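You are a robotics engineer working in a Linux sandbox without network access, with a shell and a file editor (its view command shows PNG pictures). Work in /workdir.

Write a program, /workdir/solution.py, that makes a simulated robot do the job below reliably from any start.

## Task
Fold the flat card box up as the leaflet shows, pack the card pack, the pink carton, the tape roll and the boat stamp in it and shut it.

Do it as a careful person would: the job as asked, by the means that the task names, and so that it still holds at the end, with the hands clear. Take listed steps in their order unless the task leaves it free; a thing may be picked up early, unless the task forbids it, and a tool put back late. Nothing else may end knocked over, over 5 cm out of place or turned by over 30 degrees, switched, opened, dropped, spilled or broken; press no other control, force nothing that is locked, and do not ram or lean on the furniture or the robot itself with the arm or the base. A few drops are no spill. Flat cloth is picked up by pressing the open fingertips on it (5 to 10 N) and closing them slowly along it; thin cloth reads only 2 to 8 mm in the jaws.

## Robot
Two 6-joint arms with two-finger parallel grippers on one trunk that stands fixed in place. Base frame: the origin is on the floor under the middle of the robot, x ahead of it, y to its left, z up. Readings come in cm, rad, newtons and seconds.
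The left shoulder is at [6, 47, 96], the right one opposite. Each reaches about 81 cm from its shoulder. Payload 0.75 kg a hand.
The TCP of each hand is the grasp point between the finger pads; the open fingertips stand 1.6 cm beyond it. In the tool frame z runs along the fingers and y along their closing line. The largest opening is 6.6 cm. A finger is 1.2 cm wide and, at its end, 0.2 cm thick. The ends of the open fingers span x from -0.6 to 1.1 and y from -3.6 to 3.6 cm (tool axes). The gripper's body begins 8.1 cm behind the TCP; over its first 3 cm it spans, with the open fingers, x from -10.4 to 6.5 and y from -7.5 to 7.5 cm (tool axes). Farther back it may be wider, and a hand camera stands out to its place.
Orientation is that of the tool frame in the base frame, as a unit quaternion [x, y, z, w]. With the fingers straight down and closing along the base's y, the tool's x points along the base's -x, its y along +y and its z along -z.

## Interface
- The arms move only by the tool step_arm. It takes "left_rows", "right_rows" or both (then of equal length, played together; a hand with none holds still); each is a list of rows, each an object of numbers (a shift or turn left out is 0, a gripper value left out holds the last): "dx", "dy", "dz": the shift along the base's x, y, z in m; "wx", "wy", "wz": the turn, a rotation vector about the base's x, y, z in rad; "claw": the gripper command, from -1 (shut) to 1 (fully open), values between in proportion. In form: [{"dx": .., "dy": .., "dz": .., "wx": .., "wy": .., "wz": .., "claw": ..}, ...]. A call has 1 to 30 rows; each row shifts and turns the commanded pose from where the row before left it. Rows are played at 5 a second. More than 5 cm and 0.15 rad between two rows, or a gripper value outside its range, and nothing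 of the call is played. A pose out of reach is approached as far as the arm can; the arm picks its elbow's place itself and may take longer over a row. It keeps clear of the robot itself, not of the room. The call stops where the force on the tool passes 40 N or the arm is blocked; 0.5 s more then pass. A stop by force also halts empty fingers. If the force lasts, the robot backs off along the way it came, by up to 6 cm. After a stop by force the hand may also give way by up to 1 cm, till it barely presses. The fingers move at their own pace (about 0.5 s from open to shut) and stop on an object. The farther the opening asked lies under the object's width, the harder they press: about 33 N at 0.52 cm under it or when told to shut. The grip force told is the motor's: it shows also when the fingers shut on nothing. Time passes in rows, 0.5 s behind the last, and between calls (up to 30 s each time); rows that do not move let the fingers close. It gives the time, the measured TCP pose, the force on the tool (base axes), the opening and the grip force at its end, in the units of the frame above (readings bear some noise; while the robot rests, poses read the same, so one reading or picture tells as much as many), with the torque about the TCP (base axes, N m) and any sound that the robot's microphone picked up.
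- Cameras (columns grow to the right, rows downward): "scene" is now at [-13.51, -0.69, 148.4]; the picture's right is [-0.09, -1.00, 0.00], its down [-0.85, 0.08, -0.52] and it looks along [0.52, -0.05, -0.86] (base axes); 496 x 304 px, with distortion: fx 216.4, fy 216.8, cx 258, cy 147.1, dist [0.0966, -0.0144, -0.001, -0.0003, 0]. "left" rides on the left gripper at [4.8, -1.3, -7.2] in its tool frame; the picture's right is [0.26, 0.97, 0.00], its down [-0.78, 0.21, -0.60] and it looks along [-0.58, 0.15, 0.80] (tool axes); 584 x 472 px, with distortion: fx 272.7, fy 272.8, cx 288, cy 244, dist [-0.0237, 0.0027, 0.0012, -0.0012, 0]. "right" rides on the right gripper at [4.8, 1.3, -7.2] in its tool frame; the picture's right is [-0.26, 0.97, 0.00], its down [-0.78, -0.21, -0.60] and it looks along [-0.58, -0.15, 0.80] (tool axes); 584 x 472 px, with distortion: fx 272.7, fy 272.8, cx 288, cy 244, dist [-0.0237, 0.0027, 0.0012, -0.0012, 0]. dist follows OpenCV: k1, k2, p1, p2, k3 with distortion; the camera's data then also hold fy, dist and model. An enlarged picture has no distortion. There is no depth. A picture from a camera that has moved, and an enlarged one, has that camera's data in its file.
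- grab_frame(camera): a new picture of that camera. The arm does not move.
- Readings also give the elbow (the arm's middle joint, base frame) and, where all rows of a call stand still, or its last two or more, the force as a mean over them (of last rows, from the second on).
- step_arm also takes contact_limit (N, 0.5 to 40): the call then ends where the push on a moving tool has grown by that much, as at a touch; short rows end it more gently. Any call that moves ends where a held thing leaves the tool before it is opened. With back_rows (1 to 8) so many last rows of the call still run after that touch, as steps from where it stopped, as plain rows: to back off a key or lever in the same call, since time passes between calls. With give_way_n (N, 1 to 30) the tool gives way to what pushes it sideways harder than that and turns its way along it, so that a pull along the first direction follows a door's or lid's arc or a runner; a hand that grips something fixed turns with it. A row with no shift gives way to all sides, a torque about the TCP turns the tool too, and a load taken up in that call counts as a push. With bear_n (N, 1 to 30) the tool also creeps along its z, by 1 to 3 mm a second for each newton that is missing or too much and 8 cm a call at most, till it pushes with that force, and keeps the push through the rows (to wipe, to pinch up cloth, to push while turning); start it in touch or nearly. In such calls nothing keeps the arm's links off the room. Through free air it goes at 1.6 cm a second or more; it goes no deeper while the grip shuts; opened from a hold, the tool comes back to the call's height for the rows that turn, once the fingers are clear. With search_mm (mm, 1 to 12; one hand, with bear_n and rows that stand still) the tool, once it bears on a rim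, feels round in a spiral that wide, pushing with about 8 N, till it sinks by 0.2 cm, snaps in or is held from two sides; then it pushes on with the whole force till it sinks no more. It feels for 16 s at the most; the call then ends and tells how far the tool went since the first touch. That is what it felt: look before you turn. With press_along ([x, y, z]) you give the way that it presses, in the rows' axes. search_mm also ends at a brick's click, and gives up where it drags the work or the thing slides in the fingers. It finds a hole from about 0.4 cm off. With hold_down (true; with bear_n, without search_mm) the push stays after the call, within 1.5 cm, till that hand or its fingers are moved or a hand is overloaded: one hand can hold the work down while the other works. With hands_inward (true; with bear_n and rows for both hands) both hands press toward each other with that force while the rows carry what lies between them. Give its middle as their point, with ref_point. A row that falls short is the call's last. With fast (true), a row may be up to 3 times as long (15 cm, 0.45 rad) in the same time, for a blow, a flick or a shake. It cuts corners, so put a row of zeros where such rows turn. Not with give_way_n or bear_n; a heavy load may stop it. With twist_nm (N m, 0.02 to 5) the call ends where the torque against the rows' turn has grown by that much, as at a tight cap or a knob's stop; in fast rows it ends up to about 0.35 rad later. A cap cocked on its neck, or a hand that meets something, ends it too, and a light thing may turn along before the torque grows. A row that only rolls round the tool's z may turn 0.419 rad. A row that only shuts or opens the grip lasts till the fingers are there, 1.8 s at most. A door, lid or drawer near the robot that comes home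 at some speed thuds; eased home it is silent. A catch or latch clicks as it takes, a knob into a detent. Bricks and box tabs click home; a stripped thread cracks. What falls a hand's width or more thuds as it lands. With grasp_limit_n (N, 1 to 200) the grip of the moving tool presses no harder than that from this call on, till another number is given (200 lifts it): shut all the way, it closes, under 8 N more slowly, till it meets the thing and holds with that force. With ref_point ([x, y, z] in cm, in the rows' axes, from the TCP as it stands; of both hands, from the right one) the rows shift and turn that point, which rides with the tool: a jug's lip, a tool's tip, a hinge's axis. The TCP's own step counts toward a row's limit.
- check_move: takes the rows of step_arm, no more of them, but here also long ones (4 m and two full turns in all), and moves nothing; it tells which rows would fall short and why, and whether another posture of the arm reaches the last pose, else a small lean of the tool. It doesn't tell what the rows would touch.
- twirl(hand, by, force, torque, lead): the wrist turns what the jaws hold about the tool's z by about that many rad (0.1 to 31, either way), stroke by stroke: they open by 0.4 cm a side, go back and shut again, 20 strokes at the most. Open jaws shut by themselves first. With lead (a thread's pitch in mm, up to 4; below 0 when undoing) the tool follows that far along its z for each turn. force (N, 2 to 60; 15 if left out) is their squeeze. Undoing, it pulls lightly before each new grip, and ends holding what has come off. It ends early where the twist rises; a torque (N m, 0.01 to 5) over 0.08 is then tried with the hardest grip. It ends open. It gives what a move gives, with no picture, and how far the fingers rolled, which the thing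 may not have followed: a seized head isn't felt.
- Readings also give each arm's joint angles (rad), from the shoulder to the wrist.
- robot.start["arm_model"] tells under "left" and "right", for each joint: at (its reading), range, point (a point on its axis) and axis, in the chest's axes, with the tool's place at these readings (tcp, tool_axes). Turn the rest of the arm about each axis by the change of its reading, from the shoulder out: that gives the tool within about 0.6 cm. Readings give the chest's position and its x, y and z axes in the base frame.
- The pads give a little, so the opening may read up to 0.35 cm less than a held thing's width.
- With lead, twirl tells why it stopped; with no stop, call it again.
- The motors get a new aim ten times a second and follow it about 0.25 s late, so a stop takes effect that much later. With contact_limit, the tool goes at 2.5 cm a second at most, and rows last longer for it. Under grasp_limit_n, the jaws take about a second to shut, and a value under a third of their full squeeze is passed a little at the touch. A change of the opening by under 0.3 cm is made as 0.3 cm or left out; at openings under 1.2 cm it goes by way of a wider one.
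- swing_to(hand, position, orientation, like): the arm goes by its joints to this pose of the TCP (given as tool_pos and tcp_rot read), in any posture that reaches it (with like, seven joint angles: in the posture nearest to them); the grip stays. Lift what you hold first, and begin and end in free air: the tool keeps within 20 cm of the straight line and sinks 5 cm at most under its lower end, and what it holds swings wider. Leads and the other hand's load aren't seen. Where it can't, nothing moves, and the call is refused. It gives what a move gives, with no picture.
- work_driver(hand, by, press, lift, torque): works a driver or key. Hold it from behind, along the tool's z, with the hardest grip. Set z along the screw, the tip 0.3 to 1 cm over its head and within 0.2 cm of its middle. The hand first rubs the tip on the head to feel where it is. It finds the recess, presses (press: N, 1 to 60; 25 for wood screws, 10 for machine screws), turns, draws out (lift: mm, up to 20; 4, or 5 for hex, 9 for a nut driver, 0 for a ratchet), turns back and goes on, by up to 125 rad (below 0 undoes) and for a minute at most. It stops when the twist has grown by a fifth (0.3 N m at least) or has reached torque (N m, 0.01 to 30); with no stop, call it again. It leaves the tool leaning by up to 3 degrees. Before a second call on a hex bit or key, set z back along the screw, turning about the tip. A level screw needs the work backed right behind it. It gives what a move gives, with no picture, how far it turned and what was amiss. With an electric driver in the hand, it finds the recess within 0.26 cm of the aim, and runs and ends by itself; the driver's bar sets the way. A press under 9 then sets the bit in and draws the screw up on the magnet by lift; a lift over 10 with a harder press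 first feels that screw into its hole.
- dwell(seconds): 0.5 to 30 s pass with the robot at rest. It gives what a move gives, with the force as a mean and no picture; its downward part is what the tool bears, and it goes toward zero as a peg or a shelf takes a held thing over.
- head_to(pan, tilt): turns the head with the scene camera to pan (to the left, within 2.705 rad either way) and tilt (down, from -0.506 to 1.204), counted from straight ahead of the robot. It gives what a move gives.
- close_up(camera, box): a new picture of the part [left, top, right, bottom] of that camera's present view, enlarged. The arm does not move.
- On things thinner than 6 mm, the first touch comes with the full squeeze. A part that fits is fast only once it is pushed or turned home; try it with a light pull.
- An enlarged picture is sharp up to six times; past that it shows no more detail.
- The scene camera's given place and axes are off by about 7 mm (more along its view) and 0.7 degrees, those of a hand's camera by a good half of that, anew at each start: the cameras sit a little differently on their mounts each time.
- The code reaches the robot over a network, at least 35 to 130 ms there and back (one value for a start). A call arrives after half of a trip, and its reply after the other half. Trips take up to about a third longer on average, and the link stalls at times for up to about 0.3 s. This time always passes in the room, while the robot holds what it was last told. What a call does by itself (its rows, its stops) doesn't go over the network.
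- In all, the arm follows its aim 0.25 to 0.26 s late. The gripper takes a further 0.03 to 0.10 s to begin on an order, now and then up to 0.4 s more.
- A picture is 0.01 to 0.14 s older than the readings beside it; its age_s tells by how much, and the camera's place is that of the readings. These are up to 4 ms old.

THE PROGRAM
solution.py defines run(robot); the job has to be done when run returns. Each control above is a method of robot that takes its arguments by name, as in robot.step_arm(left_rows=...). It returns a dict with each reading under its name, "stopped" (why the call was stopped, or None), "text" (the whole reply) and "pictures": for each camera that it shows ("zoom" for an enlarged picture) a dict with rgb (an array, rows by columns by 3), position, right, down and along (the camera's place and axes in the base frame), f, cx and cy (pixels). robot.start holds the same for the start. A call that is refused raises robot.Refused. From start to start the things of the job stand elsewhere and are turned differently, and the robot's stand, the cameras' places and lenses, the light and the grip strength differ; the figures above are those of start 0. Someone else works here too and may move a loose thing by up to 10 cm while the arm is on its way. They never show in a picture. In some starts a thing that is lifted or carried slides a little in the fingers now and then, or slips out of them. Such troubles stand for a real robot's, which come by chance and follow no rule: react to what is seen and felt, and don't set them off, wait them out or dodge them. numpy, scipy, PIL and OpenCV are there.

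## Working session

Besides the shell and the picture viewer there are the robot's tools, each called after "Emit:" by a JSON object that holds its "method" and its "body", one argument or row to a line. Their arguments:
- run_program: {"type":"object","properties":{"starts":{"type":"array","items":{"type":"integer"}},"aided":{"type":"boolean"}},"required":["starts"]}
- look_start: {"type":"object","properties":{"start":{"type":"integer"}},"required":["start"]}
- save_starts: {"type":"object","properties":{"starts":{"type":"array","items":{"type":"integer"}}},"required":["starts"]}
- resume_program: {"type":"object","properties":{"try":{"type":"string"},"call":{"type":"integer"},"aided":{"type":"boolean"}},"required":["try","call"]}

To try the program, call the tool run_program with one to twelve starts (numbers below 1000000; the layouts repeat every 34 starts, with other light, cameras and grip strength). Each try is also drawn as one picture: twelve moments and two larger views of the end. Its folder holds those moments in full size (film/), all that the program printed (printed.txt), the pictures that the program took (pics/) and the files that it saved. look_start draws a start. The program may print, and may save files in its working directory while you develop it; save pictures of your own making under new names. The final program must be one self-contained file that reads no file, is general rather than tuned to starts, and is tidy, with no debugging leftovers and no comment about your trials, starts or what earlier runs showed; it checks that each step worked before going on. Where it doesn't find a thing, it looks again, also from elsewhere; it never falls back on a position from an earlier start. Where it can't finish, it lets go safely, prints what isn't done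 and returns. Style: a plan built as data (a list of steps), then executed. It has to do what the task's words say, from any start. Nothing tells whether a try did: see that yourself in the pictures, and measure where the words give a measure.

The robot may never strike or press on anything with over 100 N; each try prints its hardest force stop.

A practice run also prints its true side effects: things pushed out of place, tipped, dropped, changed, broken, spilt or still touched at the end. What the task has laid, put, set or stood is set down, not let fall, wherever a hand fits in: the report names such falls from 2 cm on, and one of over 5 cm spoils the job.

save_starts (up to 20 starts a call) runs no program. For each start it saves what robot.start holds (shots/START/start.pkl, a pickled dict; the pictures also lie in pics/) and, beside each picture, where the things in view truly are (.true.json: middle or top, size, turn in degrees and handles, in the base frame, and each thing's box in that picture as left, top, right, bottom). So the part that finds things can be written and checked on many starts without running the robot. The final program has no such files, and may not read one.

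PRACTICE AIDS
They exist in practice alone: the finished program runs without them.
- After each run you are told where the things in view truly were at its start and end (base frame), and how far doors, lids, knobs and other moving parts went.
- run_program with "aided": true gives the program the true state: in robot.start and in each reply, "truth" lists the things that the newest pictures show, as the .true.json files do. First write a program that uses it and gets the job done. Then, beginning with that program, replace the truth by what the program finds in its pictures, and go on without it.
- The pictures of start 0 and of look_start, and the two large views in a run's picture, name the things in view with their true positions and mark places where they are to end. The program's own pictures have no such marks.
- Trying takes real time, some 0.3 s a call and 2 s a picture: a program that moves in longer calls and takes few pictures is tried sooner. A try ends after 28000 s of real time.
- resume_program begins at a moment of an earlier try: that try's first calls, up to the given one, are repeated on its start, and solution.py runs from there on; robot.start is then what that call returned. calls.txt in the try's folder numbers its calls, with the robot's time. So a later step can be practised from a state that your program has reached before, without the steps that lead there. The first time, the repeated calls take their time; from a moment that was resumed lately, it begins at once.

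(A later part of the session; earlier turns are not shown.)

```bash
cd /workdir; cat dev/core.py dev/box.py dev/plan.py
```

```text
import cv2
import numpy as np
from scipy.spatial.transform import Rotation

UP = np.array([0.0, 0.0, 1.0])
TABLE = 74.0                # height of the table top
DECK_X, DECK_Z = 17.5, 82.5  # front edge and top of the robot's own deck
TIP = 1.6                   # the fingertips stand this far beyond the TCP
OPEN = 6.6


class Trouble(Exception):
    """A step could not be done as planned."""


def unit(v):
    v = np.asarray(v, float)
    return v / np.linalg.norm(v)


def turn(vector):
    return cv2.Rodrigues(np.asarray(vector, float))[0]


def rotvec(R):
    return Rotation.from_matrix(R).as_rotvec()


def about(axis, degrees):
    return turn(unit(axis) * np.radians(degrees))


def cross(a, b):
    return np.array([a[1] * b[2] - a[2] * b[1], a[2] * b[0] - a[0] * b[2], a[0] * b[1] - a[1] * b[0]])


def frame(z, y):
    """Tool axes with the fingers along z and the closing line as near to y as may be."""
    z = unit(z)
    y = unit(np.asarray(y, float) - z * np.dot(y, z))
    return np.stack([cross(y, z), y, z], 1)


class Arm:
    """Closed-form kinematics, elbow up and wrist bent one way only.

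    Joints: heading, upper arm's elevation, elbow bend, forearm roll, wrist bend, tool roll.
    `errors` holds the joints' offsets, then the shift and the tilt of the arm's foot.
    """
    LOW = np.array([-3.0, 0.165, 0.12, -3.0, 0.2, -3.0])
    HIGH = np.array([3.0, 2.9, 2.85, 3.0, 2.15, 3.0])
    STIFFNESS = np.array([250, 250, 280, 150, 200, 150])    # N m per rad

    def __init__(self, shoulder, lengths, errors=np.zeros(11)):
        self.upper, self.fore, self.hand = lengths
        self.offsets, self.shoulder, self.foot = errors[:6], shoulder + errors[6:9], turn(np.r_[errors[9:11], 0])

    @staticmethod
    def axes(heading, elevation):
        c, s, ce, se = np.cos(heading), np.sin(heading), np.cos(elevation), np.sin(elevation)
        return np.array([[ce * c, ce * s, se], [-s, c, 0], [-se * c, -se * s, ce]])

    def joints(self, p, R):
        _, y, z = R.T @ self.foot
        a, b, w = self.upper, self.fore, (p - self.shoulder) @ self.foot - z * self.hand
        d, heading, slope = np.linalg.norm(w), np.arctan2(w[1], w[0]), np.arctan2(w[2], np.hypot(w[0], w[1]))
        up, down = np.arccos(np.clip([(a * a + d * d - b * b) / (2 * a * d), (b * b + d * d - a * a) / (2 * b * d)], -1, 1))
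        f, s, n = self.axes(heading, slope - down)
        roll, bend = np.arctan2(z @ s, -z @ n), np.arccos(min(1.0, z @ f))
        pin = s * np.cos(roll) + n * np.sin(roll)
        return np.array([heading, slope + up, up + down, roll, bend, np.arctan2(cross(pin, y) @ z, pin @ y)]) - self.offsets

    def links(self, q):
        """Elbow, wrist, TCP and tool axes."""
        q = q + self.offsets
        elbow = self.shoulder + self.upper * self.foot @ self.axes(q[0], q[1])[0]
        f, s, n = self.axes(q[0], q[1] - q[2]) @ self.foot.T
        z = np.cos(q[4]) * f + np.sin(q[4]) * (s * np.sin(q[3]) - n * np.cos(q[3]))
        pin = s * np.cos(q[3]) + n * np.sin(q[3])
        y = pin * np.cos(q[5]) + cross(z, pin) * np.sin(q[5])
        wrist = elbow + self.fore * f
        return elbow, wrist, wrist + self.hand * z, np.array([cross(y, z), y, z]).T

    def pose(self, q):
        return self.links(q)[2:]

    def give(self, q, force):
        """How far (cm) the command has to lie beyond the fingertips for them to push with this force (N)."""
        def tips(q):
            p, R = self.pose(q)
            return p + TIP * R[:, 2]
        J = np.array([(tips(q + d) - tips(q)) / 0.1 for d in np.eye(6) * 1e-3]).T
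        return 100 * J @ (J.T @ force / self.STIFFNESS)

    def slack(self, q):
        return min((q - self.LOW).min(), (self.HIGH - q).min())

    def balls(self, q, width):
        """Spheres (x, y, z, radius) round the gripper and forearm; the first two are the fingertips."""
        elbow, wrist, p, R = self.links(q)
        half = width / 2
        tool = np.array([(0, s * (half + y), z, r) for y, z, r in
                         ((0.3, 0.8, 0.6), (0.7, -1.2, 1.0), (1.2, -3.6, 1.6), (1.1, -6.3, 1.8)) for s in (-1, 1)]
                        + [(-0.3, y, -9.4, 2.3) for y in (-5.6, -2.8, 0, 2.8, 5.6)]
                        + [(-5, 0, -11, 2.2), (-8.3, 0, -10.6, 2.9), (5, 0, -8.3, 1.9), (6, 0, -11, 2.3),
                           (0, 0, -13, 3), (0, 0, -17, 3)])
        tool[:, :3] = p + tool[:, :3] @ R.T
        return np.vstack([tool] + [np.r_[wrist + (elbow - wrist) * t, 3.5] for t in np.linspace(0, 1, 6)])


def between(way, step, swing):
    """Poses along straight legs through the waypoints (position, axes, opening)."""
    for (p, R, w), (goal, G, w1) in zip(way, way[1:]):
        shift, spin = goal - p, rotvec(G @ R.T)
        n = int(max(1, np.ceil(np.linalg.norm(shift) / step), np.ceil(np.linalg.norm(spin) / swing)))
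        for t in np.arange(1, n + 1) / n:
            yield p + shift * t, turn(spin * t) @ R, w + (w1 - w) * t


class Hand:
    """One arm with its gripper.

    `motors` is the arm as it is read and commanded, `arm` as it truly stands.
    Commands lead the wanted pose by the joints' friction and sag.
    """

    def __init__(self, bot, side, model):
        self.bot, self.side = bot, side
        points = np.vstack([model["point"][1::2], model["tcp"]]) + bot.last["chest position"]
        self.build = points[0], np.linalg.norm(np.diff(points, axis=0), axis=1)
        self.motors = self.arm = Arm(*self.build)
        self.errors = np.zeros(17)
        self.sag = np.radians([0, 0.9, -0.5, 0, 0, 0])
        self.band = np.radians([0.15, 0.7, 0.35, 0.2, 0.25, 0.2])
        self.doubt = np.array([np.diag(np.radians([0.3, band]) ** 2) for band in (0.1, 0.25, 0.15, 0.1, 0.1, 0.1)])
        self.restart()
        self.learnt_at = self.q

    def correct(self, errors):
        """Take these errors of the arm (11) and of its camera's mount (6) into account from now on."""
        self.errors, self.arm = errors, Arm(*self.build, errors)
        self.aim = (*self.pose, self.aim[2])

    def restart(self):
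        """Go on from the measured pose after a call that has moved the command by itself."""
        self.aim, self.play, self.lost = (*self.pose, self.opening), np.zeros(6), True
        self.command = self.motors.pose(self.q + self.sag)

    @property
    def reading(self):
        last = self.bot.last
        return np.array(last[self.side + "_tool_pos"], float), Rotation.from_quat(last[self.side + "_tcp_rot"]).as_matrix()

    @property
    def q(self):
        return self.motors.joints(*self.reading)

    @property
    def pose(self):
        return self.arm.pose(self.q)

    @property
    def balls(self):
        return self.arm.balls(self.q, self.opening)

    @property
    def opening(self):
        return self.bot.last[self.side + "_gripper_width"]

    @property
    def grip(self):
        return self.bot.last[self.side + "_finger_force"]

    @property
    def force(self):
        return np.array(self.bot.last[self.side + "_force"], float)

    def rows(self, poses):
        """The rows that lead through these poses; the hand takes it that they will be played."""
        q, (c, C), play, rows = self.arm.joints(*self.aim[:2]), self.command, self.play, []
        for p, R, width in poses:
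            goal = self.arm.joints(p, R)
            if self.arm.slack(goal) < -0.05 or np.abs(goal - q).max() > 1.0:
                raise Trouble(f"the {self.side} arm can't get to {np.round(p)}")
            play, q = np.clip(play + (goal - q) / 0.002, -1, 1), goal
            a, A = self.motors.pose(q + self.band * play + self.sag)
            d = np.r_[(a - c) / 100, rotvec(A @ C.T)]
            n = int(np.ceil(max(np.linalg.norm(d[:3]) / 0.049, np.linalg.norm(d[3:]) / 0.147, 1e-6)))
            row = dict(zip(("dx", "dy", "dz", "wx", "wy", "wz"), map(float, d / n)))
            rows += [dict(row, claw=float(np.clip(2 * width / OPEN - 1, -1, 1)))] * n
            c, C = a, A
        self.command, self.aim, self.play = (c, C), (p, R, width), play
        return rows

    def play_rows(self, poses, free, **options):
        rows = self.rows(poses)
        for i in range(0, len(rows), 30):
            stopped = self.bot.call("step_arm", **{self.side + "_rows": rows[i:i + 30]}, **options)["stopped"]
            if stopped:
                self.restart()
                return stopped
        if free:
            self.learn()
        return None

    def learn(self):
        """Update sag and friction band of each joint from where a move through free air has ended."""
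        q = self.q
        if self.lost:
            self.command, self.lost = self.motors.pose(q + self.sag + self.band * self.play), False
        self.doubt[:, 0, 0] += np.radians(0.05 + 1.0 * np.abs(q - self.learnt_at).max()) ** 2
        h = np.c_[np.ones(6), self.play]
        gain = np.einsum("jab,jb->ja", self.doubt, h)
        gain /= (gain * h).sum(1, keepdims=True) + np.radians(0.12) ** 2
        lead = self.motors.joints(*self.command) - q
        self.band = np.clip(self.band + gain[:, 1] * (lead - self.sag - self.band * self.play), 0, np.radians(1.3))
        self.sag = lead - self.band * self.play
        self.doubt -= np.einsum("ja,jb,jbc->jac", gain, h, self.doubt)
        self.aim, self.learnt_at = (*self.pose, self.aim[2]), q

    def move(self, way, step=3.0, swing=0.11, free=False, **options):
        """Straight legs through the waypoints; returns why it was stopped, if it was."""
        return self.play_rows(between([self.aim] + list(way), step, swing), free, **options)


class Bot:
    def __init__(self, robot, models):
        self.robot, self.last = robot, robot.start
        self.left, self.right = (Hand(self, side, models[side]) for side in ("left", "right"))

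    def other(self, hand):
        return self.left if hand is self.right else self.right

    def call(self, name, **arguments):
        reply = getattr(self.robot, name)(**arguments)
        if "left_tool_pos" in reply:
            self.last = reply
        return reply


# ---------------------------------------------------------------- the card box

CARD = 0.28                 # thickness of the card
HALF_U, HALF_V, WALL = 8.65, 6.66, 4.32


def oblong(u0, u1, v0, v1):
    return [(u0, v0), (u1, v0), (u1, v1), (u0, v1)]


def blank():
    """Panels of the flat blank: parent, a point of the crease, outward direction and outline.

    u runs along the front wall to the right, v from the front wall to the lid.
    """
    tab = [(-8.0, -15.85), (-6.35, -15.85), (-6.35, -16.15), (-2.9, -16.15), (-2.9, -15.85)]
    panels = {
        "floor": (None, (0, 0), (0, 0), oblong(-HALF_U, HALF_U, -HALF_V, HALF_V)),
        "front wall": ("floor", (0, -HALF_V), (0, -1), oblong(-8.75, 8.75, -10.96, -HALF_V)),
        "wall top": ("front wall", (0, -10.96), (0, -1), oblong(-8.3, 8.3, -11.64, -10.96)),
        "inner wall": ("wall top", (0, -11.64), (0, -1),
                       [(-8.3, -11.64)] + tab + [(-u, v) for u, v in tab[::-1]] + [(8.3, -11.64)]),
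        "back wall": ("floor", (0, HALF_V), (0, 1), oblong(-HALF_U, HALF_U, HALF_V, 10.98)),
        "lid": ("back wall", (0, 10.98), (0, 1), oblong(-8.21, 8.21, 10.98, 23.25)),
        "lid flap": ("lid", (0, 23.25), (0, 1), [(-7.75, 23.25), (7.75, 23.25), (6.55, 26.7), (-6.55, 26.7)]),
    }
    right = {
        "side": ("floor", (HALF_U, 0), (1, 0), oblong(HALF_U, 12.98, -6.31, 6.31)),
        "front ear": ("side", (10.85, -6.31), (0, -1),
                      [(8.93, -6.31), (8.93, -12), (11.8, -12), (12.78, -10), (12.78, -6.31)]),
        "back ear": ("side", (10.85, 6.31), (0, 1),
                     [(8.93, 6.31), (12.78, 6.31), (12.78, 9.4), (11.8, 11.35), (8.93, 11.35)]),
        "lid wing": ("lid", (8.21, 17.1), (1, 0), [(8.21, 11.6), (8.9, 11.8), (9.6, 12.3), (10.3, 13.05), (11.0, 14.2),
                                                   (11.7, 15.5), (11.7, 21.3), (8.21, 22.6)]),
    }
    for hand, sign in (("right", 1), ("left", -1)):
        for name, (parent, crease, out, outline) in right.items():
            panels[f"{hand} {name}"] = (f"{hand} side" if parent == "side" else parent, (sign * crease[0], crease[1]),
                                        (sign * out[0], out[1]), [(sign * u, v) for u, v in outline][::sign])
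    return {name: (parent, np.r_[crease, 0.0], np.r_[out, 0.0], np.c_[outline, np.zeros(len(outline))])
            for name, (parent, crease, out, outline) in panels.items()}


PANELS = blank()
CREASES = [name for name in PANELS if name != "floor"]


def spread(outline, step):
    """Points over a panel and along its rim."""
    low, high = outline.min(0), outline.max(0)
    grid = [(u, v) for u in np.arange(low[0] + step / 2, high[0], step) for v in np.arange(low[1] + step / 2, high[1], step)]
    inner = [(u, v, 0) for u, v in grid if cv2.pointPolygonTest(outline[:, :2].astype(np.float32), (u, v), False) > 0]
    rim = [a + (b - a) * t for a, b in zip(outline, np.roll(outline, -1, 0))
           for t in np.arange(0, 1, step / max(step, np.linalg.norm(b - a)))]
    return np.array(inner + rim)


DOTS = {name: spread(panel[3], 1.5) for name, panel in PANELS.items()}


class Box:
    """Where the floor's middle is, how its axes lie, and the angle of each crease in degrees."""

    def __init__(self, middle, axes, angles=None):
        self.middle, self.axes = np.array(middle, float), np.array(axes, float)
        self.angles = dict(dict.fromkeys(CREASES, 0.0), **(angles or {}))

    @property
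    def yaw(self):
        return np.degrees(np.arctan2(self.axes[1, 0], self.axes[0, 0]))

    def folded(self, angles):
        return Box(self.middle, self.axes, dict(self.angles, **angles))

    def place(self, name):
        """Rotation and shift that take a panel's points from the flat blank to the room."""
        parent, crease, out, _ = PANELS[name]
        if parent is None:
            return self.axes, self.middle
        R, t = self.place(parent)
        F = about(cross(out, UP), self.angles[name])
        return R @ F, t + R @ (crease - F @ crease)

    def point(self, name, u, v, w=0.0):
        R, t = self.place(name)
        return R @ (u, v, w) + t

    def hinge(self, name):
        """The crease's middle, the way the panel would point unfolded, and the way it folds to."""
        parent, crease, out, _ = PANELS[name]
        R, t = self.place(parent)
        return R @ crease + t, R @ out, R[:, 2]

    def dots(self, names=PANELS):
        return np.vstack([DOTS[name] @ R.T + t for name in names for R, t in [self.place(name)]])


# ---------------------------------------------------------------- choosing and reaching poses

FINGERS = 8                 # the first spheres of an arm are those of its fingers
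ALONG, INWARD = unit([1, -1, 0]), unit([1, 1, 0])


def leaning(closing, lean=(0, 0, 0)):
    """Tool axes: fingers down, then the wrist leant along `lean`, whose length is in degrees."""
    R, degrees = frame(-UP, closing), np.linalg.norm(lean)
    return about(cross(UP, lean), degrees) @ R if degrees > 1e-6 else R


def at(point, R, width=0.0, finger=0):
    """The pose that has the fingertips' middle, or with finger = 1 or -1 that fingertip, at the point."""
    return point - R @ (0, finger * width / 2, TIP), R, width


def shifted(pose, shift):
    return pose[0] + shift, pose[1], pose[2]


def gap_to_dots(balls, dots):
    return np.sqrt(((balls[:, None, :3] - dots) ** 2).sum(2)).min(1) - balls[:, 3]


def crowding(balls, others):
    gaps = np.sqrt(((balls[:, None, :3] - others[:, :3]) ** 2).sum(2)) - balls[:, 3:] - others[:, 3]
    return max(0.0, 1 - (gaps.min() - 1.0) / 3.0)


def strain(hand, pose, dots=None, fingers=False):
    """How cramped a pose is (0 is free, 1 touches the room, the box or a joint's end), and the arm's spheres."""
    bot = hand.bot
    q = hand.arm.joints(*pose[:2])
    balls = hand.arm.balls(q, pose[2])
    x, z, r = balls[:, 0], balls[:, 2], balls[:, 3]
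    body = slice(0 if fingers else FINGERS, None)
    beside = np.maximum(0, bot.table_edge - balls[:, :3] @ INWARD)
    gaps = [(hand.arm.slack(q), 0.3),
            ((np.hypot(np.maximum(0, x - DECK_X), np.maximum(0, z - DECK_Z)) - r).min() - 1.0, 2.5),
            ((np.hypot(beside, np.maximum(0, z - TABLE)) - r)[body].min() - 0.3, 1.5),
            (gap_to_dots(balls[body], bot.things).min() - 0.5, 2.0)]
    if dots is not None:
        gaps.append((gap_to_dots(balls[body], dots).min(), 1.5))
    hand.why = int(np.argmax([1 - gap / wanted for gap, wanted in gaps]))
    return max(max(0.0, 1 - gap / wanted) for gap, wanted in gaps), balls


def rate(hand, make, settings, dots=None):
    """The workable settings of a stroke, best first: (cost, setting, spheres swept).

    `settings` holds pairs of an extra cost and the arguments with which `make` gives the stroke's poses.
    """
    rated, why = [], [0] * 6
    for extra, setting in settings:
        worst, swept, q0 = 0.0, [], None
        for pose in make(*setting):
            q = hand.arm.joints(*pose[:2])
            cramped, balls = strain(hand, pose, dots)
            worst, q0 = max(worst, cramped, 0 if q0 is None else np.abs(q - q0).max() - 1.2), q
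            swept.append(balls)
            if worst >= 1:
                why[hand.why if cramped >= 1 else 5] += 1
                break
        else:
            rated.append((extra + worst ** 2, setting, np.vstack(swept)))
    if not rated: log('   none fits', hand.side, why)
    return sorted(rated, key=lambda r: r[0])


def best_pair(firsts, seconds, what):
    """The settings for two hands that cost least together and keep the hands apart."""
    best, least = None, np.inf
    for a in firsts:
        for b in seconds:
            if a[0] + b[0] >= least:
                break
            crowded = crowding(a[2], b[2])
            if crowded < 1 and a[0] + b[0] + crowded ** 2 < least:
                best, least, parts = (a[1], b[1]), a[0] + b[0] + crowded ** 2, (a[0], b[0], crowded)
    if best is None:
        raise Trouble(f"there is no room to {what}")
    log('   chose', what, np.array(parts), best)
    return best


def choose(hand, make, settings, dots, what):
    """The best setting of a stroke while the other hand stays where it is."""
    return best_pair(rate(hand, make, settings, dots), [(0, None, hand.bot.other(hand).balls)], what)[0]


def travel(hand, goal, dots=None):
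    """Through free air to the goal, by the shortest of a few routes that keeps clear."""
    arm, width = hand.arm, goal[2]
    q0, q1 = arm.joints(*hand.aim[:2]), arm.joints(*goal[:2])

    def raised(q, by):
        return q + by * np.array([0, 1, -0.3, 0, 0, 0])

    def drawn_in(q):
        return np.r_[q[0], 1.7, 2.0, 0, 1.25, (q0[5] + q1[5]) / 2]

    routes = [[]] + [[raised(q0, by), raised(q1, by)] for by in (0.1, 0.2, 0.35)]
    routes += [[raised(q0, by), drawn_in(q0), drawn_in(q1), raised(q1, by)] for by in (0.1, 0.3)]
    if abs(q1[0] - q0[0]) > 0.9:
        routes = routes[-2:]
    best, least = None, np.inf
    others = hand.bot.other(hand).balls

    def cramped(pose):
        own, balls = strain(hand, pose, dots, fingers=True)
        return max(own, crowding(balls, others))

    floor = max(0.3, *(cramped((*arm.pose(q), width)) for q in (q0, q1)))
    for route in routes:
        stops, poses = [q0] + route + [q1], []
        for a, b in zip(stops, stops[1:]):
            n = int(max(1, np.abs(b - a) @ [1, 0.7, 0.7, 0.7, 0.7, 0.7] / 0.13, abs(b[0] - a[0]) / 0.07))
            poses += [(*arm.pose(a + (b - a) * t), width) for t in np.arange(1, n + 1) / n]
        worst = max(map(cramped, poses))
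        if worst < least:
            best, least = poses, worst
        if worst <= floor + 0.1:
            break
    if least > max(1.0, floor + 0.1):
        raise Trouble(f"the {hand.side} hand finds no free way")
    if hand.play_rows(best, True):
        raise Trouble(f"the {hand.side} hand met something on its way")


def heading(degrees):
    return np.array([np.cos(np.radians(degrees)), np.sin(np.radians(degrees)), 0])
```

```bash
cd /workdir; cat dev/fold.py dev/dbg.py dev/x.py dev/y.py dev/e16.py
```

```text
# ---------------------------------------------------------------- strokes: the poses of a hand, given the box

def grip_pose(box, name, along, reach, width, skew, flip, off=0.0):
    """Jaws about a panel, the tips `reach` from its crease and `off` to its outer side."""
    c, out, normal = box.hinge(name)
    axis = cross(out, normal)
    F = about(axis, box.angles[name])
    R = F @ about(normal, skew) @ frame(-out, normal * flip)
    return at(c + axis * along + F @ (out * reach - normal * off), R, width)


def backed(pose, by):
    return shifted(pose, -by * pose[1][:, 2])


def pin_stroke(box, name):
    def make(u, v, tilt, toward, spin):
        return [at(box.point(name, u, v, CARD / 2), leaning(heading(spin), heading(toward) * tilt))]
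    return make


def pin_settings(spots):
    leans = [(0, 0)] + [(tilt, toward) for tilt in (15, 30) for toward in range(0, 360, 45)]
    return [(cost + tilt / 150, (u, v, tilt, toward, spin))
            for cost, u, v in spots for tilt, toward in leans for spin in range(0, 360, 45)]


def skews(limit, step=10):
    return [(abs(skew) / 100, (skew, flip)) for skew in range(-limit, limit + 1, step) for flip in (1, -1)]


def start_stroke(box):
    """Take the overhanging right front ear in the jaws and turn the right side up by it."""
    def make(skew, flip):
        def pose(angle, width, off=0.0):
            return grip_pose(box.folded({"right side": angle}), "right side", 9.0, 1.6, width, skew, flip, off)
        return [backed(pose(45, 6, 2), 4), pose(45, 6, 2), pose(45, 2.5, 0.6), pose(45, 0)] + \
               [pose(angle, 0) for angle in (60, 75, 90, 100, 85, 70, 52)] + [pose(52, 3), backed(pose(52, 3), 5)]
    return make


def wall_stroke(name, along, boxes, reach=1.6):
    """Take a wall in the jaws, lead it through these states of the box and let go."""
    def make(skew, flip):
        def pose(box, width):
            return grip_pose(box, name, along, reach, width, skew, flip)
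        return [backed(pose(boxes[0], 3.5), 4), pose(boxes[0], 3.5)] + [pose(box, 0) for box in boxes] + \
               [pose(boxes[-1], 3), backed(pose(boxes[-1], 3), 5)]
    return make


def hinged(box, name, by):
    """The box with that panel left where it is and all the rest turned up about its crease."""
    c, out, normal = box.hinge(name)
    F = about(cross(out, normal), -by)
    return Box(c + F @ (box.middle - c), F @ box.axes, dict(box.angles, **{name: box.angles[name] + by}))


def press_stroke(box, name, length):
    """One finger pad pushes a raised panel over, and its tip lays it flat."""
    c, out, normal = box.hinge(name)
    axis, start = cross(out, normal), box.angles[name] - 8

    def make(along, first, last, skew, flip):
        def pose(angle):
            lean = np.interp(angle, [45, 110], [first, last])
            L, F = about(axis, -lean), about(axis, angle)
            way = L @ -normal if angle < 90 - lean else F @ -out
            point = c + axis * along + F @ (out * length - normal * CARD / 2) + way * 1.3
            return at(point, L @ about(out, skew) @ frame(-normal, out * flip), 4.0, flip)
        poses = [pose(angle) for angle in np.linspace(start, 172, int((172 - start) / 12) + 2)]
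        return [shifted(poses[0], out * 1.2)] + poses
    return make


def ear_stroke(box, name, radius=3.3):
    """One finger drags an ear round; then the jaws pinch it against its side wall."""
    c, out, normal = box.hinge(name)
    up = unit(c - box.hinge(PANELS[name][0])[0] - out * ((c - box.hinge(PANELS[name][0])[0]) @ out))
    c = c - up * 0.4

    def make(skew, lean, flip):
        R = about(normal, skew) @ about(out, lean) @ frame(-up, normal * flip)
        angles = np.radians(np.linspace(min(box.angles[name], 100) - 35, 125, 11))
        poses = [at(c + radius * (out * np.cos(a) + normal * np.sin(a)), R, np.clip(np.degrees(a) / 15, 0, 5.5), flip) for a in angles]
        return poses + [at(c - out * 3.0 + normal * 0.4, R, width) for width in (3.0, 0.0)]
    return make


FRONT = ("front wall", "wall top", "inner wall")
ROLL = [(-3, 0, 0), (10, 3, 2), (25, 8, 6), (42, 15, 13), (60, 25, 22), (75, 35, 32), (87, 45, 42), (92, 57, 53),
        (92, 68, 62), (90, 78, 72)]


def roll_stroke(box):
    """One finger lifts the front wall and rolls its inner part over; then the jaws pinch the two together."""
    U, V, W = box.axes.T

    def make(u, first, last, skew, flip):
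        def pose(angles):
            total, bent = sum(angles), box.folded(dict(zip(FRONT, angles)))
            lean = np.interp(total, [30, 120, 200], [first, last, 0])
            R = about(U, lean) @ about(V, skew) @ frame(-W, V * flip)
            point = bent.point("inner wall", u, -15.85, -CARD / 2)
            point += 1.8 * R[:, 2] if total < 90 - lean else 1.3 * bent.place("inner wall")[0][:, 1]
            return at(point, R, np.interp(total, [120, 175], [0, 6]), flip)
        poses = [pose(angles) for angles in ROLL]
        return [shifted(poses[0], -V * 3)] + poses + [at(box.point("floor", u, -6.3, 1.2), poses[-1][1], width) for width in (2.5, 0)]
    return make
import pickle
np.set_printoptions(precision=2, suppress=True, linewidth=200)
LOG=open('log.txt','w'); DATA=[]; TRUTH={}
def log(*a): print(*a,file=LOG,flush=True)
_call=Bot.call
def note(r):
    for t in r.get('truth') or []: TRUTH[t['name'].replace('flat card box ','')]=t
def call(self,name,**k):
    r=_call(self,name,**k); note(r); self.n=getattr(self,'n',0)+1
    if r.get('stopped'): log('STOP',r['stopped'][:110])
    return r
Bot.call=call
def rec(b,tag='',**more):
    r={k:v for k,v in b.last.items() if k not in('pictures','text','arm_model','truth')}
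    r.update(tag=tag,truth=dict(TRUTH),n=b.n,**more)
    for h in (b.left,b.right): r[h.side]=dict(command=h.command,aim=h.aim,play=h.play,sag=h.sag)
    DATA.append(r)
def dump(): pickle.dump(DATA,open('data.pkl','wb'))
def tbox():
    t=TRUTH['flat card box']; return np.array(t['centre'][:2]+[74.0]),about(UP,t['yaw'])
def angles(): return {k:t['now'] for k,t in TRUTH.items() if 'now' in t and abs(t['now'])>1.5}
def proj(c,P):
    q=np.asarray(P,float)-c['position']; z=q@c['along']
    return np.stack([c['f']*(q@c['right'])/z+c['cx'],c['f']*(q@c['down'])/z+c['cy']],-1)
def aim(b,P):
    d=np.asarray(P)-np.array([-13,0,148.4])
    b.call('head_to',pan=float(np.arctan2(d[1],d[0]+8)),tilt=float(np.arctan2(-d[2],np.hypot(d[0],d[1]))))
    b.cam=b.call('grab_frame',camera='scene')['pictures']['scene']
def snap(b,P,w=83):
    c=proj(b.cam,P); h=w*304/496
    return b.call('close_up',camera='scene',box=[int(x) for x in (c[0]-w/2,c[1]-h/2,c[0]+w/2,c[1]+h/2)])['pictures']['zoom']
MODEL={"left": {"point": [[6.0, 47.0, -4.81], [6.0, 47.0, 0.0], [6.0, 47.0, 0.0], [18.39, 34.64, 25.08], [32.44, 20.62, 22.64], [39.47, 13.61, 21.42], [39.38, 13.74, 10.95]], "tcp": [39.31, 13.86, 1.45]}, "right": {"point": [[6.0, -47.0, -4.8], [6.0, -47.0, 0.0], [6.0, -47.0, 0.0], [4.34, -45.46, 30.5], [18.59, -58.69, 25.8], [25.71, -65.31, 23.46], [25.54, -65.18, 12.98]], "tcp": [25.38, -65.07, 3.49]}}
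def begin(robot):
    b=Bot(robot,MODEL); note(robot.start); b.n=0
    return b
def tips(h,o,B):
    p,R=h.pose; return [B.T@(p+R@[0,s*h.opening/2,TIP]-o) for s in (1,-1)]
def rep(b,h,t):
    o,B=tbox(); T=TRUTH['flat card box']
    log(t,*tips(h,o,B),'w',h.opening,h.grip,np.round(B.T@h.force),angles(),T['centre'],T['yaw'],T['tilt'])
_pr=Hand.play_rows
def pr(self,*a,**k):
    s=_pr(self,*a,**k); rec(self.bot,'',hand=self.side,stop=s); return s
Hand.play_rows=pr
def st(p): return np.array([(p[0]+p[1]-20)/2**.5,(p[0]-p[1])/2**.5])
Z=np.zeros(3); DOWN=[0,0,-1]
def run(robot):
    try: go(robot)
    except Trouble as e: log('TROUBLE',e)
    finally: dump()
def fromst(s,t): return np.array([10+(s+t)/2**.5,10+(s-t)/2**.5,74.14])
def setup(robot):
    b=begin(robot); b.table_edge=20/2**.5
    g=[(57+a,-9+c,z) for a in range(-12,13,2) for c in range(-12,13,2) for z in (75,76.7) if np.hypot(a,c)<(12 if z==75 else 9.5)]
    l=[np.array([43,52,74])+np.array([27,-32,0])*t+np.array([0.38,0.32,0.87])*z for t in np.linspace(0,1,20) for z in range(0,30,2)]
    b.things=np.array(g+l,float); return b
def see(b,fresh=True):
    if fresh: b.call('grab_frame',camera='scene')
    t=TRUTH['flat card box']; B=about(UP,t['yaw'])
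    if t['tilt']>2:
        U=np.array(TRUTH['back wall']['axis']); V=np.array(TRUTH['left side']['axis']); U=unit(U); V=unit(V-U*(U@V)); B=np.stack([U,V,cross(U,V)],1)
    return Box(t['centre'],B,{k:v['now'] for k,v in TRUTH.items() if k in CREASES})
def rows_of(poses):
    return [dict(zip(("dx","dy","dz","wx","wy","wz"),map(float,np.r_[(p1-p)/100,rotvec(R1@R.T)])),claw=float(np.clip(2*w1/OPEN-1,-1,1))) for (p,R,w),(p1,R1,w1) in zip(poses,poses[1:])]
def shifts(S): return [dict(zip(('dx','dy','dz'),map(float,np.asarray(s)/100))) for s in S]
def raw(h,S,**k):
    r=h.bot.call('step_arm',**{h.side+'_rows':shifts(S)},**k); h.restart(); return r
def natural(h,P,spin=0,extra=Z):
    d=h.arm.shoulder-P; d[2]=0; r=np.linalg.norm(d); d=d/r
    return leaning(about(UP,spin)@cross(d,UP),d*np.clip((r-55)*2.6,0,45)+extra)
def descend(h,pose,dots=None,up=6):
    travel(h,shifted(pose,UP*up),dots); h.move([shifted(pose,UP*2.5)],free=True); h.move([shifted(pose,UP*1)],1,free=True)
def rise(h,by=7,w=None):
    p,R=h.pose; h.move([(p+UP*by,R,h.aim[2] if w is None else w)],free=True)
def drag(b,goal,yaw,pts={'left':(-2,16),'right':(4,0)}):
    for k in range(4):
        X=see(b); o,y0=X.middle,X.yaw; log('drag',st(o),y0)
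        if np.linalg.norm(o-goal)<1.2 and abs(y0-yaw)<4: break
        rows={}
        for h in (b.left,b.right):
            uv=pts[h.side]; n=14
            path=[o+(goal-o)*t+about(UP,y0+(yaw-y0)*t)[:,:2]@uv+UP*.14 for t in np.linspace(0,1,n+1)]
            if k==0:
                spin=0 if h is b.left else 120
                h.spin=spin
            way=[at(P,natural(h,P,h.spin)) for P in path]
            if k==0: descend(h,way[0])
            rows[h.side+'_rows']=rows_of(way)
        if k==0: b.call('step_arm',left_rows=shifts([Z]*8),right_rows=shifts([Z]*8),bear_n=6,press_along=DOWN)
        b.call('step_arm',**rows,bear_n=6,press_along=DOWN)
        for h in (b.left,b.right): h.restart(); rep(b,h,h.side)
    for h in (b.left,b.right): rise(h)
def park(h):
    p=np.array([30,42,100.]) if h.side=='left' else np.array([34,-30,100.])
    travel(h,(p,natural(h,p),6.6))
def jaw(c,E,N,th,s,w,skew,flip,off=0):
    """hand along the panel at angle th, tips s from the crease point c"""
    A=cross(E,N); Q=about(A,th-90); R=Q@about(E,skew)@frame(-N,E*flip)
    return at(c+Q@(N*s+E*off),R,w)
def settle(h,pose,tol=0.2):
    for k in range(4):
        h.move([pose],1,free=True); e=np.linalg.norm(h.pose[0]-pose[0])
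        if e<tol: break
    log('   settled',k,round(e,2),np.degrees(h.band))
def heading(a): return np.array([np.cos(np.radians(a)),np.sin(np.radians(a)),0])
def holder(X,panel):
    def make(u,v,tilt,toward,spin): return [at(X.point(panel,u,v,CARD/2),leaning(heading(spin),heading(toward)*tilt))]
    return make
def holder_settings(spots):
    leans=[(0,0)]+[(t,a) for t in (15,30) for a in range(0,360,45)]
    return [(cost+t/150,(u,v,t,a,spin)) for cost,u,v in spots for t,a in leans for spin in range(0,360,45)]
def press(h,N,**k):
    d=unit(h.arm.give(h.q,-UP)); return raw(h,[Z]*10,bear_n=N,press_along=[float(x) for x in d],**k)
def hold(h,pose,X,N=20):
    descend(h,pose,X.dots()); press(h,N,hold_down=True); rep(h.bot,h,'hold')
def letgo(h,by=8):
    p,R=h.pose; h.move([(p-R[:,2]*by*.5+UP*by*.5,R,0)],free=True)
def pusher(X,name,v,length,start,end=172,grab=1.4,w=4):
    c,E,N=X.hinge(name); A=cross(E,N); c=c+X.axes[:,1]*v
    def make(lean0,lean1,skew,flip):
        def pose(th,back=0):
            lean=np.interp(th,[45,110],[lean0,lean1]); R=about(A,-lean)@about(E,skew)@frame(-N,E*flip); Q=about(A,th); down=about(A,-lean)@-N
            P=c+Q@(E*length-N*CARD/2)+down*grab if th<90-lean else c+Q@(E*(length-grab)-N*CARD/2)
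            return at(P+E*back,R,w,flip)
        return [pose(start,2.5)]+[pose(t) for t in np.linspace(start,end,int((end-start)/12)+2)]
    return make
def push_side(b,h,name,v,spots,under=False):
    X=see(b); g=b.other(h); th=X.angles[name]; start=-8 if under else th-10
    leans=[(0,45),(0.1,38)] if under else [(0,25),(.02,35),(.05,15)]
    S=[(c+abs(sk)/100+abs(l1-20)/200,(l0,l1,sk,fl)) for c,l0 in leans for l1 in (10,25,40) for sk in range(-30,31,10) for fl in (1,-1)]
    others=[n for n in PANELS if not n.startswith(name.split()[0])]
    ps,hs=best_pair(rate(h,pusher(X,name,v,4.33,start),S,X.dots(others)),rate(g,holder(X,'floor'),holder_settings(spots),X.dots()),'push '+name)
    way=pusher(X,name,v,4.33,start)(*ps); travel(h,shifted(way[0],UP*7),X.dots())
    hold(g,holder(X,'floor')(*hs)[0],X); X=see(b); way=pusher(X,name,v,4.33,start)(*ps)
    h.move([shifted(way[0],UP*2)],free=True); settle(h,way[0]); n=len(way)
    for a,z in ((1,n//3),(n//3,2*n//3),(2*n//3,n)):
        h.move(way[a:z],0.7); rep(b,h,'push')
    press(h,22); rep(b,h,'press'); snap(b,X.middle,160)
    p,R=h.pose; c,E,N=X.hinge(name)
    h.move([(p+UP*3,R,4),(p+UP*5+E*3,R,4),(p+UP*9+E*3,R,4)],free=True); rep(b,h,'free')

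def brief(X): return '%s yaw %.0f z %.1f tilt %.0f %s'%(st(X.middle),X.yaw,X.middle[2],np.degrees(np.arccos(min(1,X.axes[2,2]))),{''.join(w[0] for w in k.split())+k[-1]:round(v) for k,v in X.angles.items() if abs(v)>2.5})
def rp(b,h,t):
    X=see(b,False); p,R=h.pose
    log('  ',b.n,t,h.side[0],X.axes.T@(p+R[:,2]*TIP-X.middle),'err',np.round(X.axes.T@(p-h.aim[0]),1),'w',h.opening,h.grip,np.round(X.axes.T@h.force),brief(X))
def look(b,tag=''):
    for h in (b.left,b.right):
        if np.linalg.norm(h.pose[0]-PARK[h.side])>4: park(h)
    X=see(b); z=snap(b,X.middle+X.axes[:,1]*4,130); X=see(b,False); DATA.append(dict(pic=z,truth=dict(TRUTH),tag=tag)); log('LOOK',b.n,tag,brief(X)); return X
PARK={'left':np.array([30,42,100.]),'right':np.array([34,-30,100.])}
def arrive(h,pose,X):
    travel(h,shifted(pose,UP*6),X.dots()); h.move([shifted(pose,UP*2)],free=True); settle(h,pose)
def pinned(b,h,make,S,dots,X,panel,spots,what,pdots=None):
    g=b.other(h); pm=pin_stroke(X,panel)
    a,c=best_pair(rate(h,make,S,dots),rate(g,pm,pin_settings(spots),X.dots() if pdots is None else pdots),what)
    way=make(*a); travel(h,shifted(way[0],UP*6),X.dots())
    descend(g,pm(*c)[0],X.dots()); press(g,20,hold_down=True); rp(b,g,'pin'); return way
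def steps(b,h,way,step=0.8,each=2):
    for i in range(0,len(way),each):
        part=[]; w=h.aim[2]
        for p in way[i:i+each]:
            part+=[p]*(3 if abs(p[2]-w)>1.4 else 1); w=p[2]
        if h.move(part,step,0.08): raise Trouble('stopped')
        rp(b,h,'.')
def away(h,X):
    p,R=h.pose; h.move([(p+UP*6,R,h.aim[2])],free=True)
def start_side(b):
    H=b.right; X=look(b)
    way=pinned(b,H,start_stroke(X),skews(30),None,X,'floor',[(0,-2,4),(0,2,5),(.02,-6,4)],'start')
    H.move([shifted(way[0],UP*2)],free=True); settle(H,way[0]); steps(b,H,way[1:]); away(H,X); letgo(b.left)
def carry(b,h,name,goal,yaw):
    X=look(b); Y=Box(goal,about(UP,yaw),X.angles); make=wall_stroke(name,-1 if h is b.right else 1,[X,Y])
    way=make(*choose(h,make,skews(40),None,'carry')); arrive(h,way[0],X); steps(b,h,way[1:],each=1); away(h,X)
def break_left(b):
    H=b.right; X=look(b); th=X.angles['right side']
    seq=[hinged(X,'left side',a).folded({'right side':th-a*.2}) for a in (0,10,20,30,40,50,60,70,62,54,46,38)]
    make=wall_stroke('right side',-1.5,seq)
    way=pinned(b,H,make,skews(40),None,X,'left side',[(0,-11,0),(0,-11,4),(0,-11,-4)],'break',np.vstack([y.dots() for y in seq[:8:2]]))
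    H.move([shifted(way[0],UP*2)],free=True); settle(H,way[0]); steps(b,H,way[1:-2],1.5)
    letgo(b.left); rp(b,H,'unpinned')
    dn=wall_stroke('right side',-1.5,[hinged(X,'left side',a).folded({'right side':th}) for a in (30,20,10,0)])
    H.last=None
    a=min(skews(40),key=lambda s:np.abs(make(*s[1])[0][1]-way[0][1]).max())[1]
    steps(b,H,dn(*a)[2:],1.5); away(H,X)
def press_side(b,h,name):
    X=look(b); sg=1 if 'left' in name else -1
    S=[(abs(sk)/100+abs(l1-20)/200+abs(l0-25)/200+abs(a)/100,(a,l0,l1,sk,fl)) for a in (-3,0,3) for l0 in (15,30) for l1 in (10,25) for sk in range(-30,31,15) for fl in (1,-1)]
    way=pinned(b,h,press_stroke(X,name,4.33),S,X.dots([n for n in PANELS if not n.startswith(name.split()[0])]),X,'floor',[(0,sg*3,v) for v in (-4,0,4)],name)
    h.move([shifted(way[0],UP*2)],free=True); settle(h,way[0]); steps(b,h,way[1:],each=3)
    press(h,25); rp(b,h,'press')
    p,R=h.pose; E=X.hinge(name)[1]
    h.move([(p+UP*3+E,R,4),(p+UP*5+E*3,R,4),(p+UP*9+E*3,R,4)],free=True); letgo(b.other(h))
def go(robot):
    b=setup(robot); X=see(b); aim(b,np.array([33,5,74.]))
    try: job(b)
    finally: log('end',b.n)
def job(b):
    drag(b,fromst(7.8,19),-52)
    start_side(b)
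    carry(b,b.right,'right side',fromst(12,19.5),-50)
    break_left(b)
    press_side(b,b.right,'right side')
    press_side(b,b.left,'left side')
    look(b)
```

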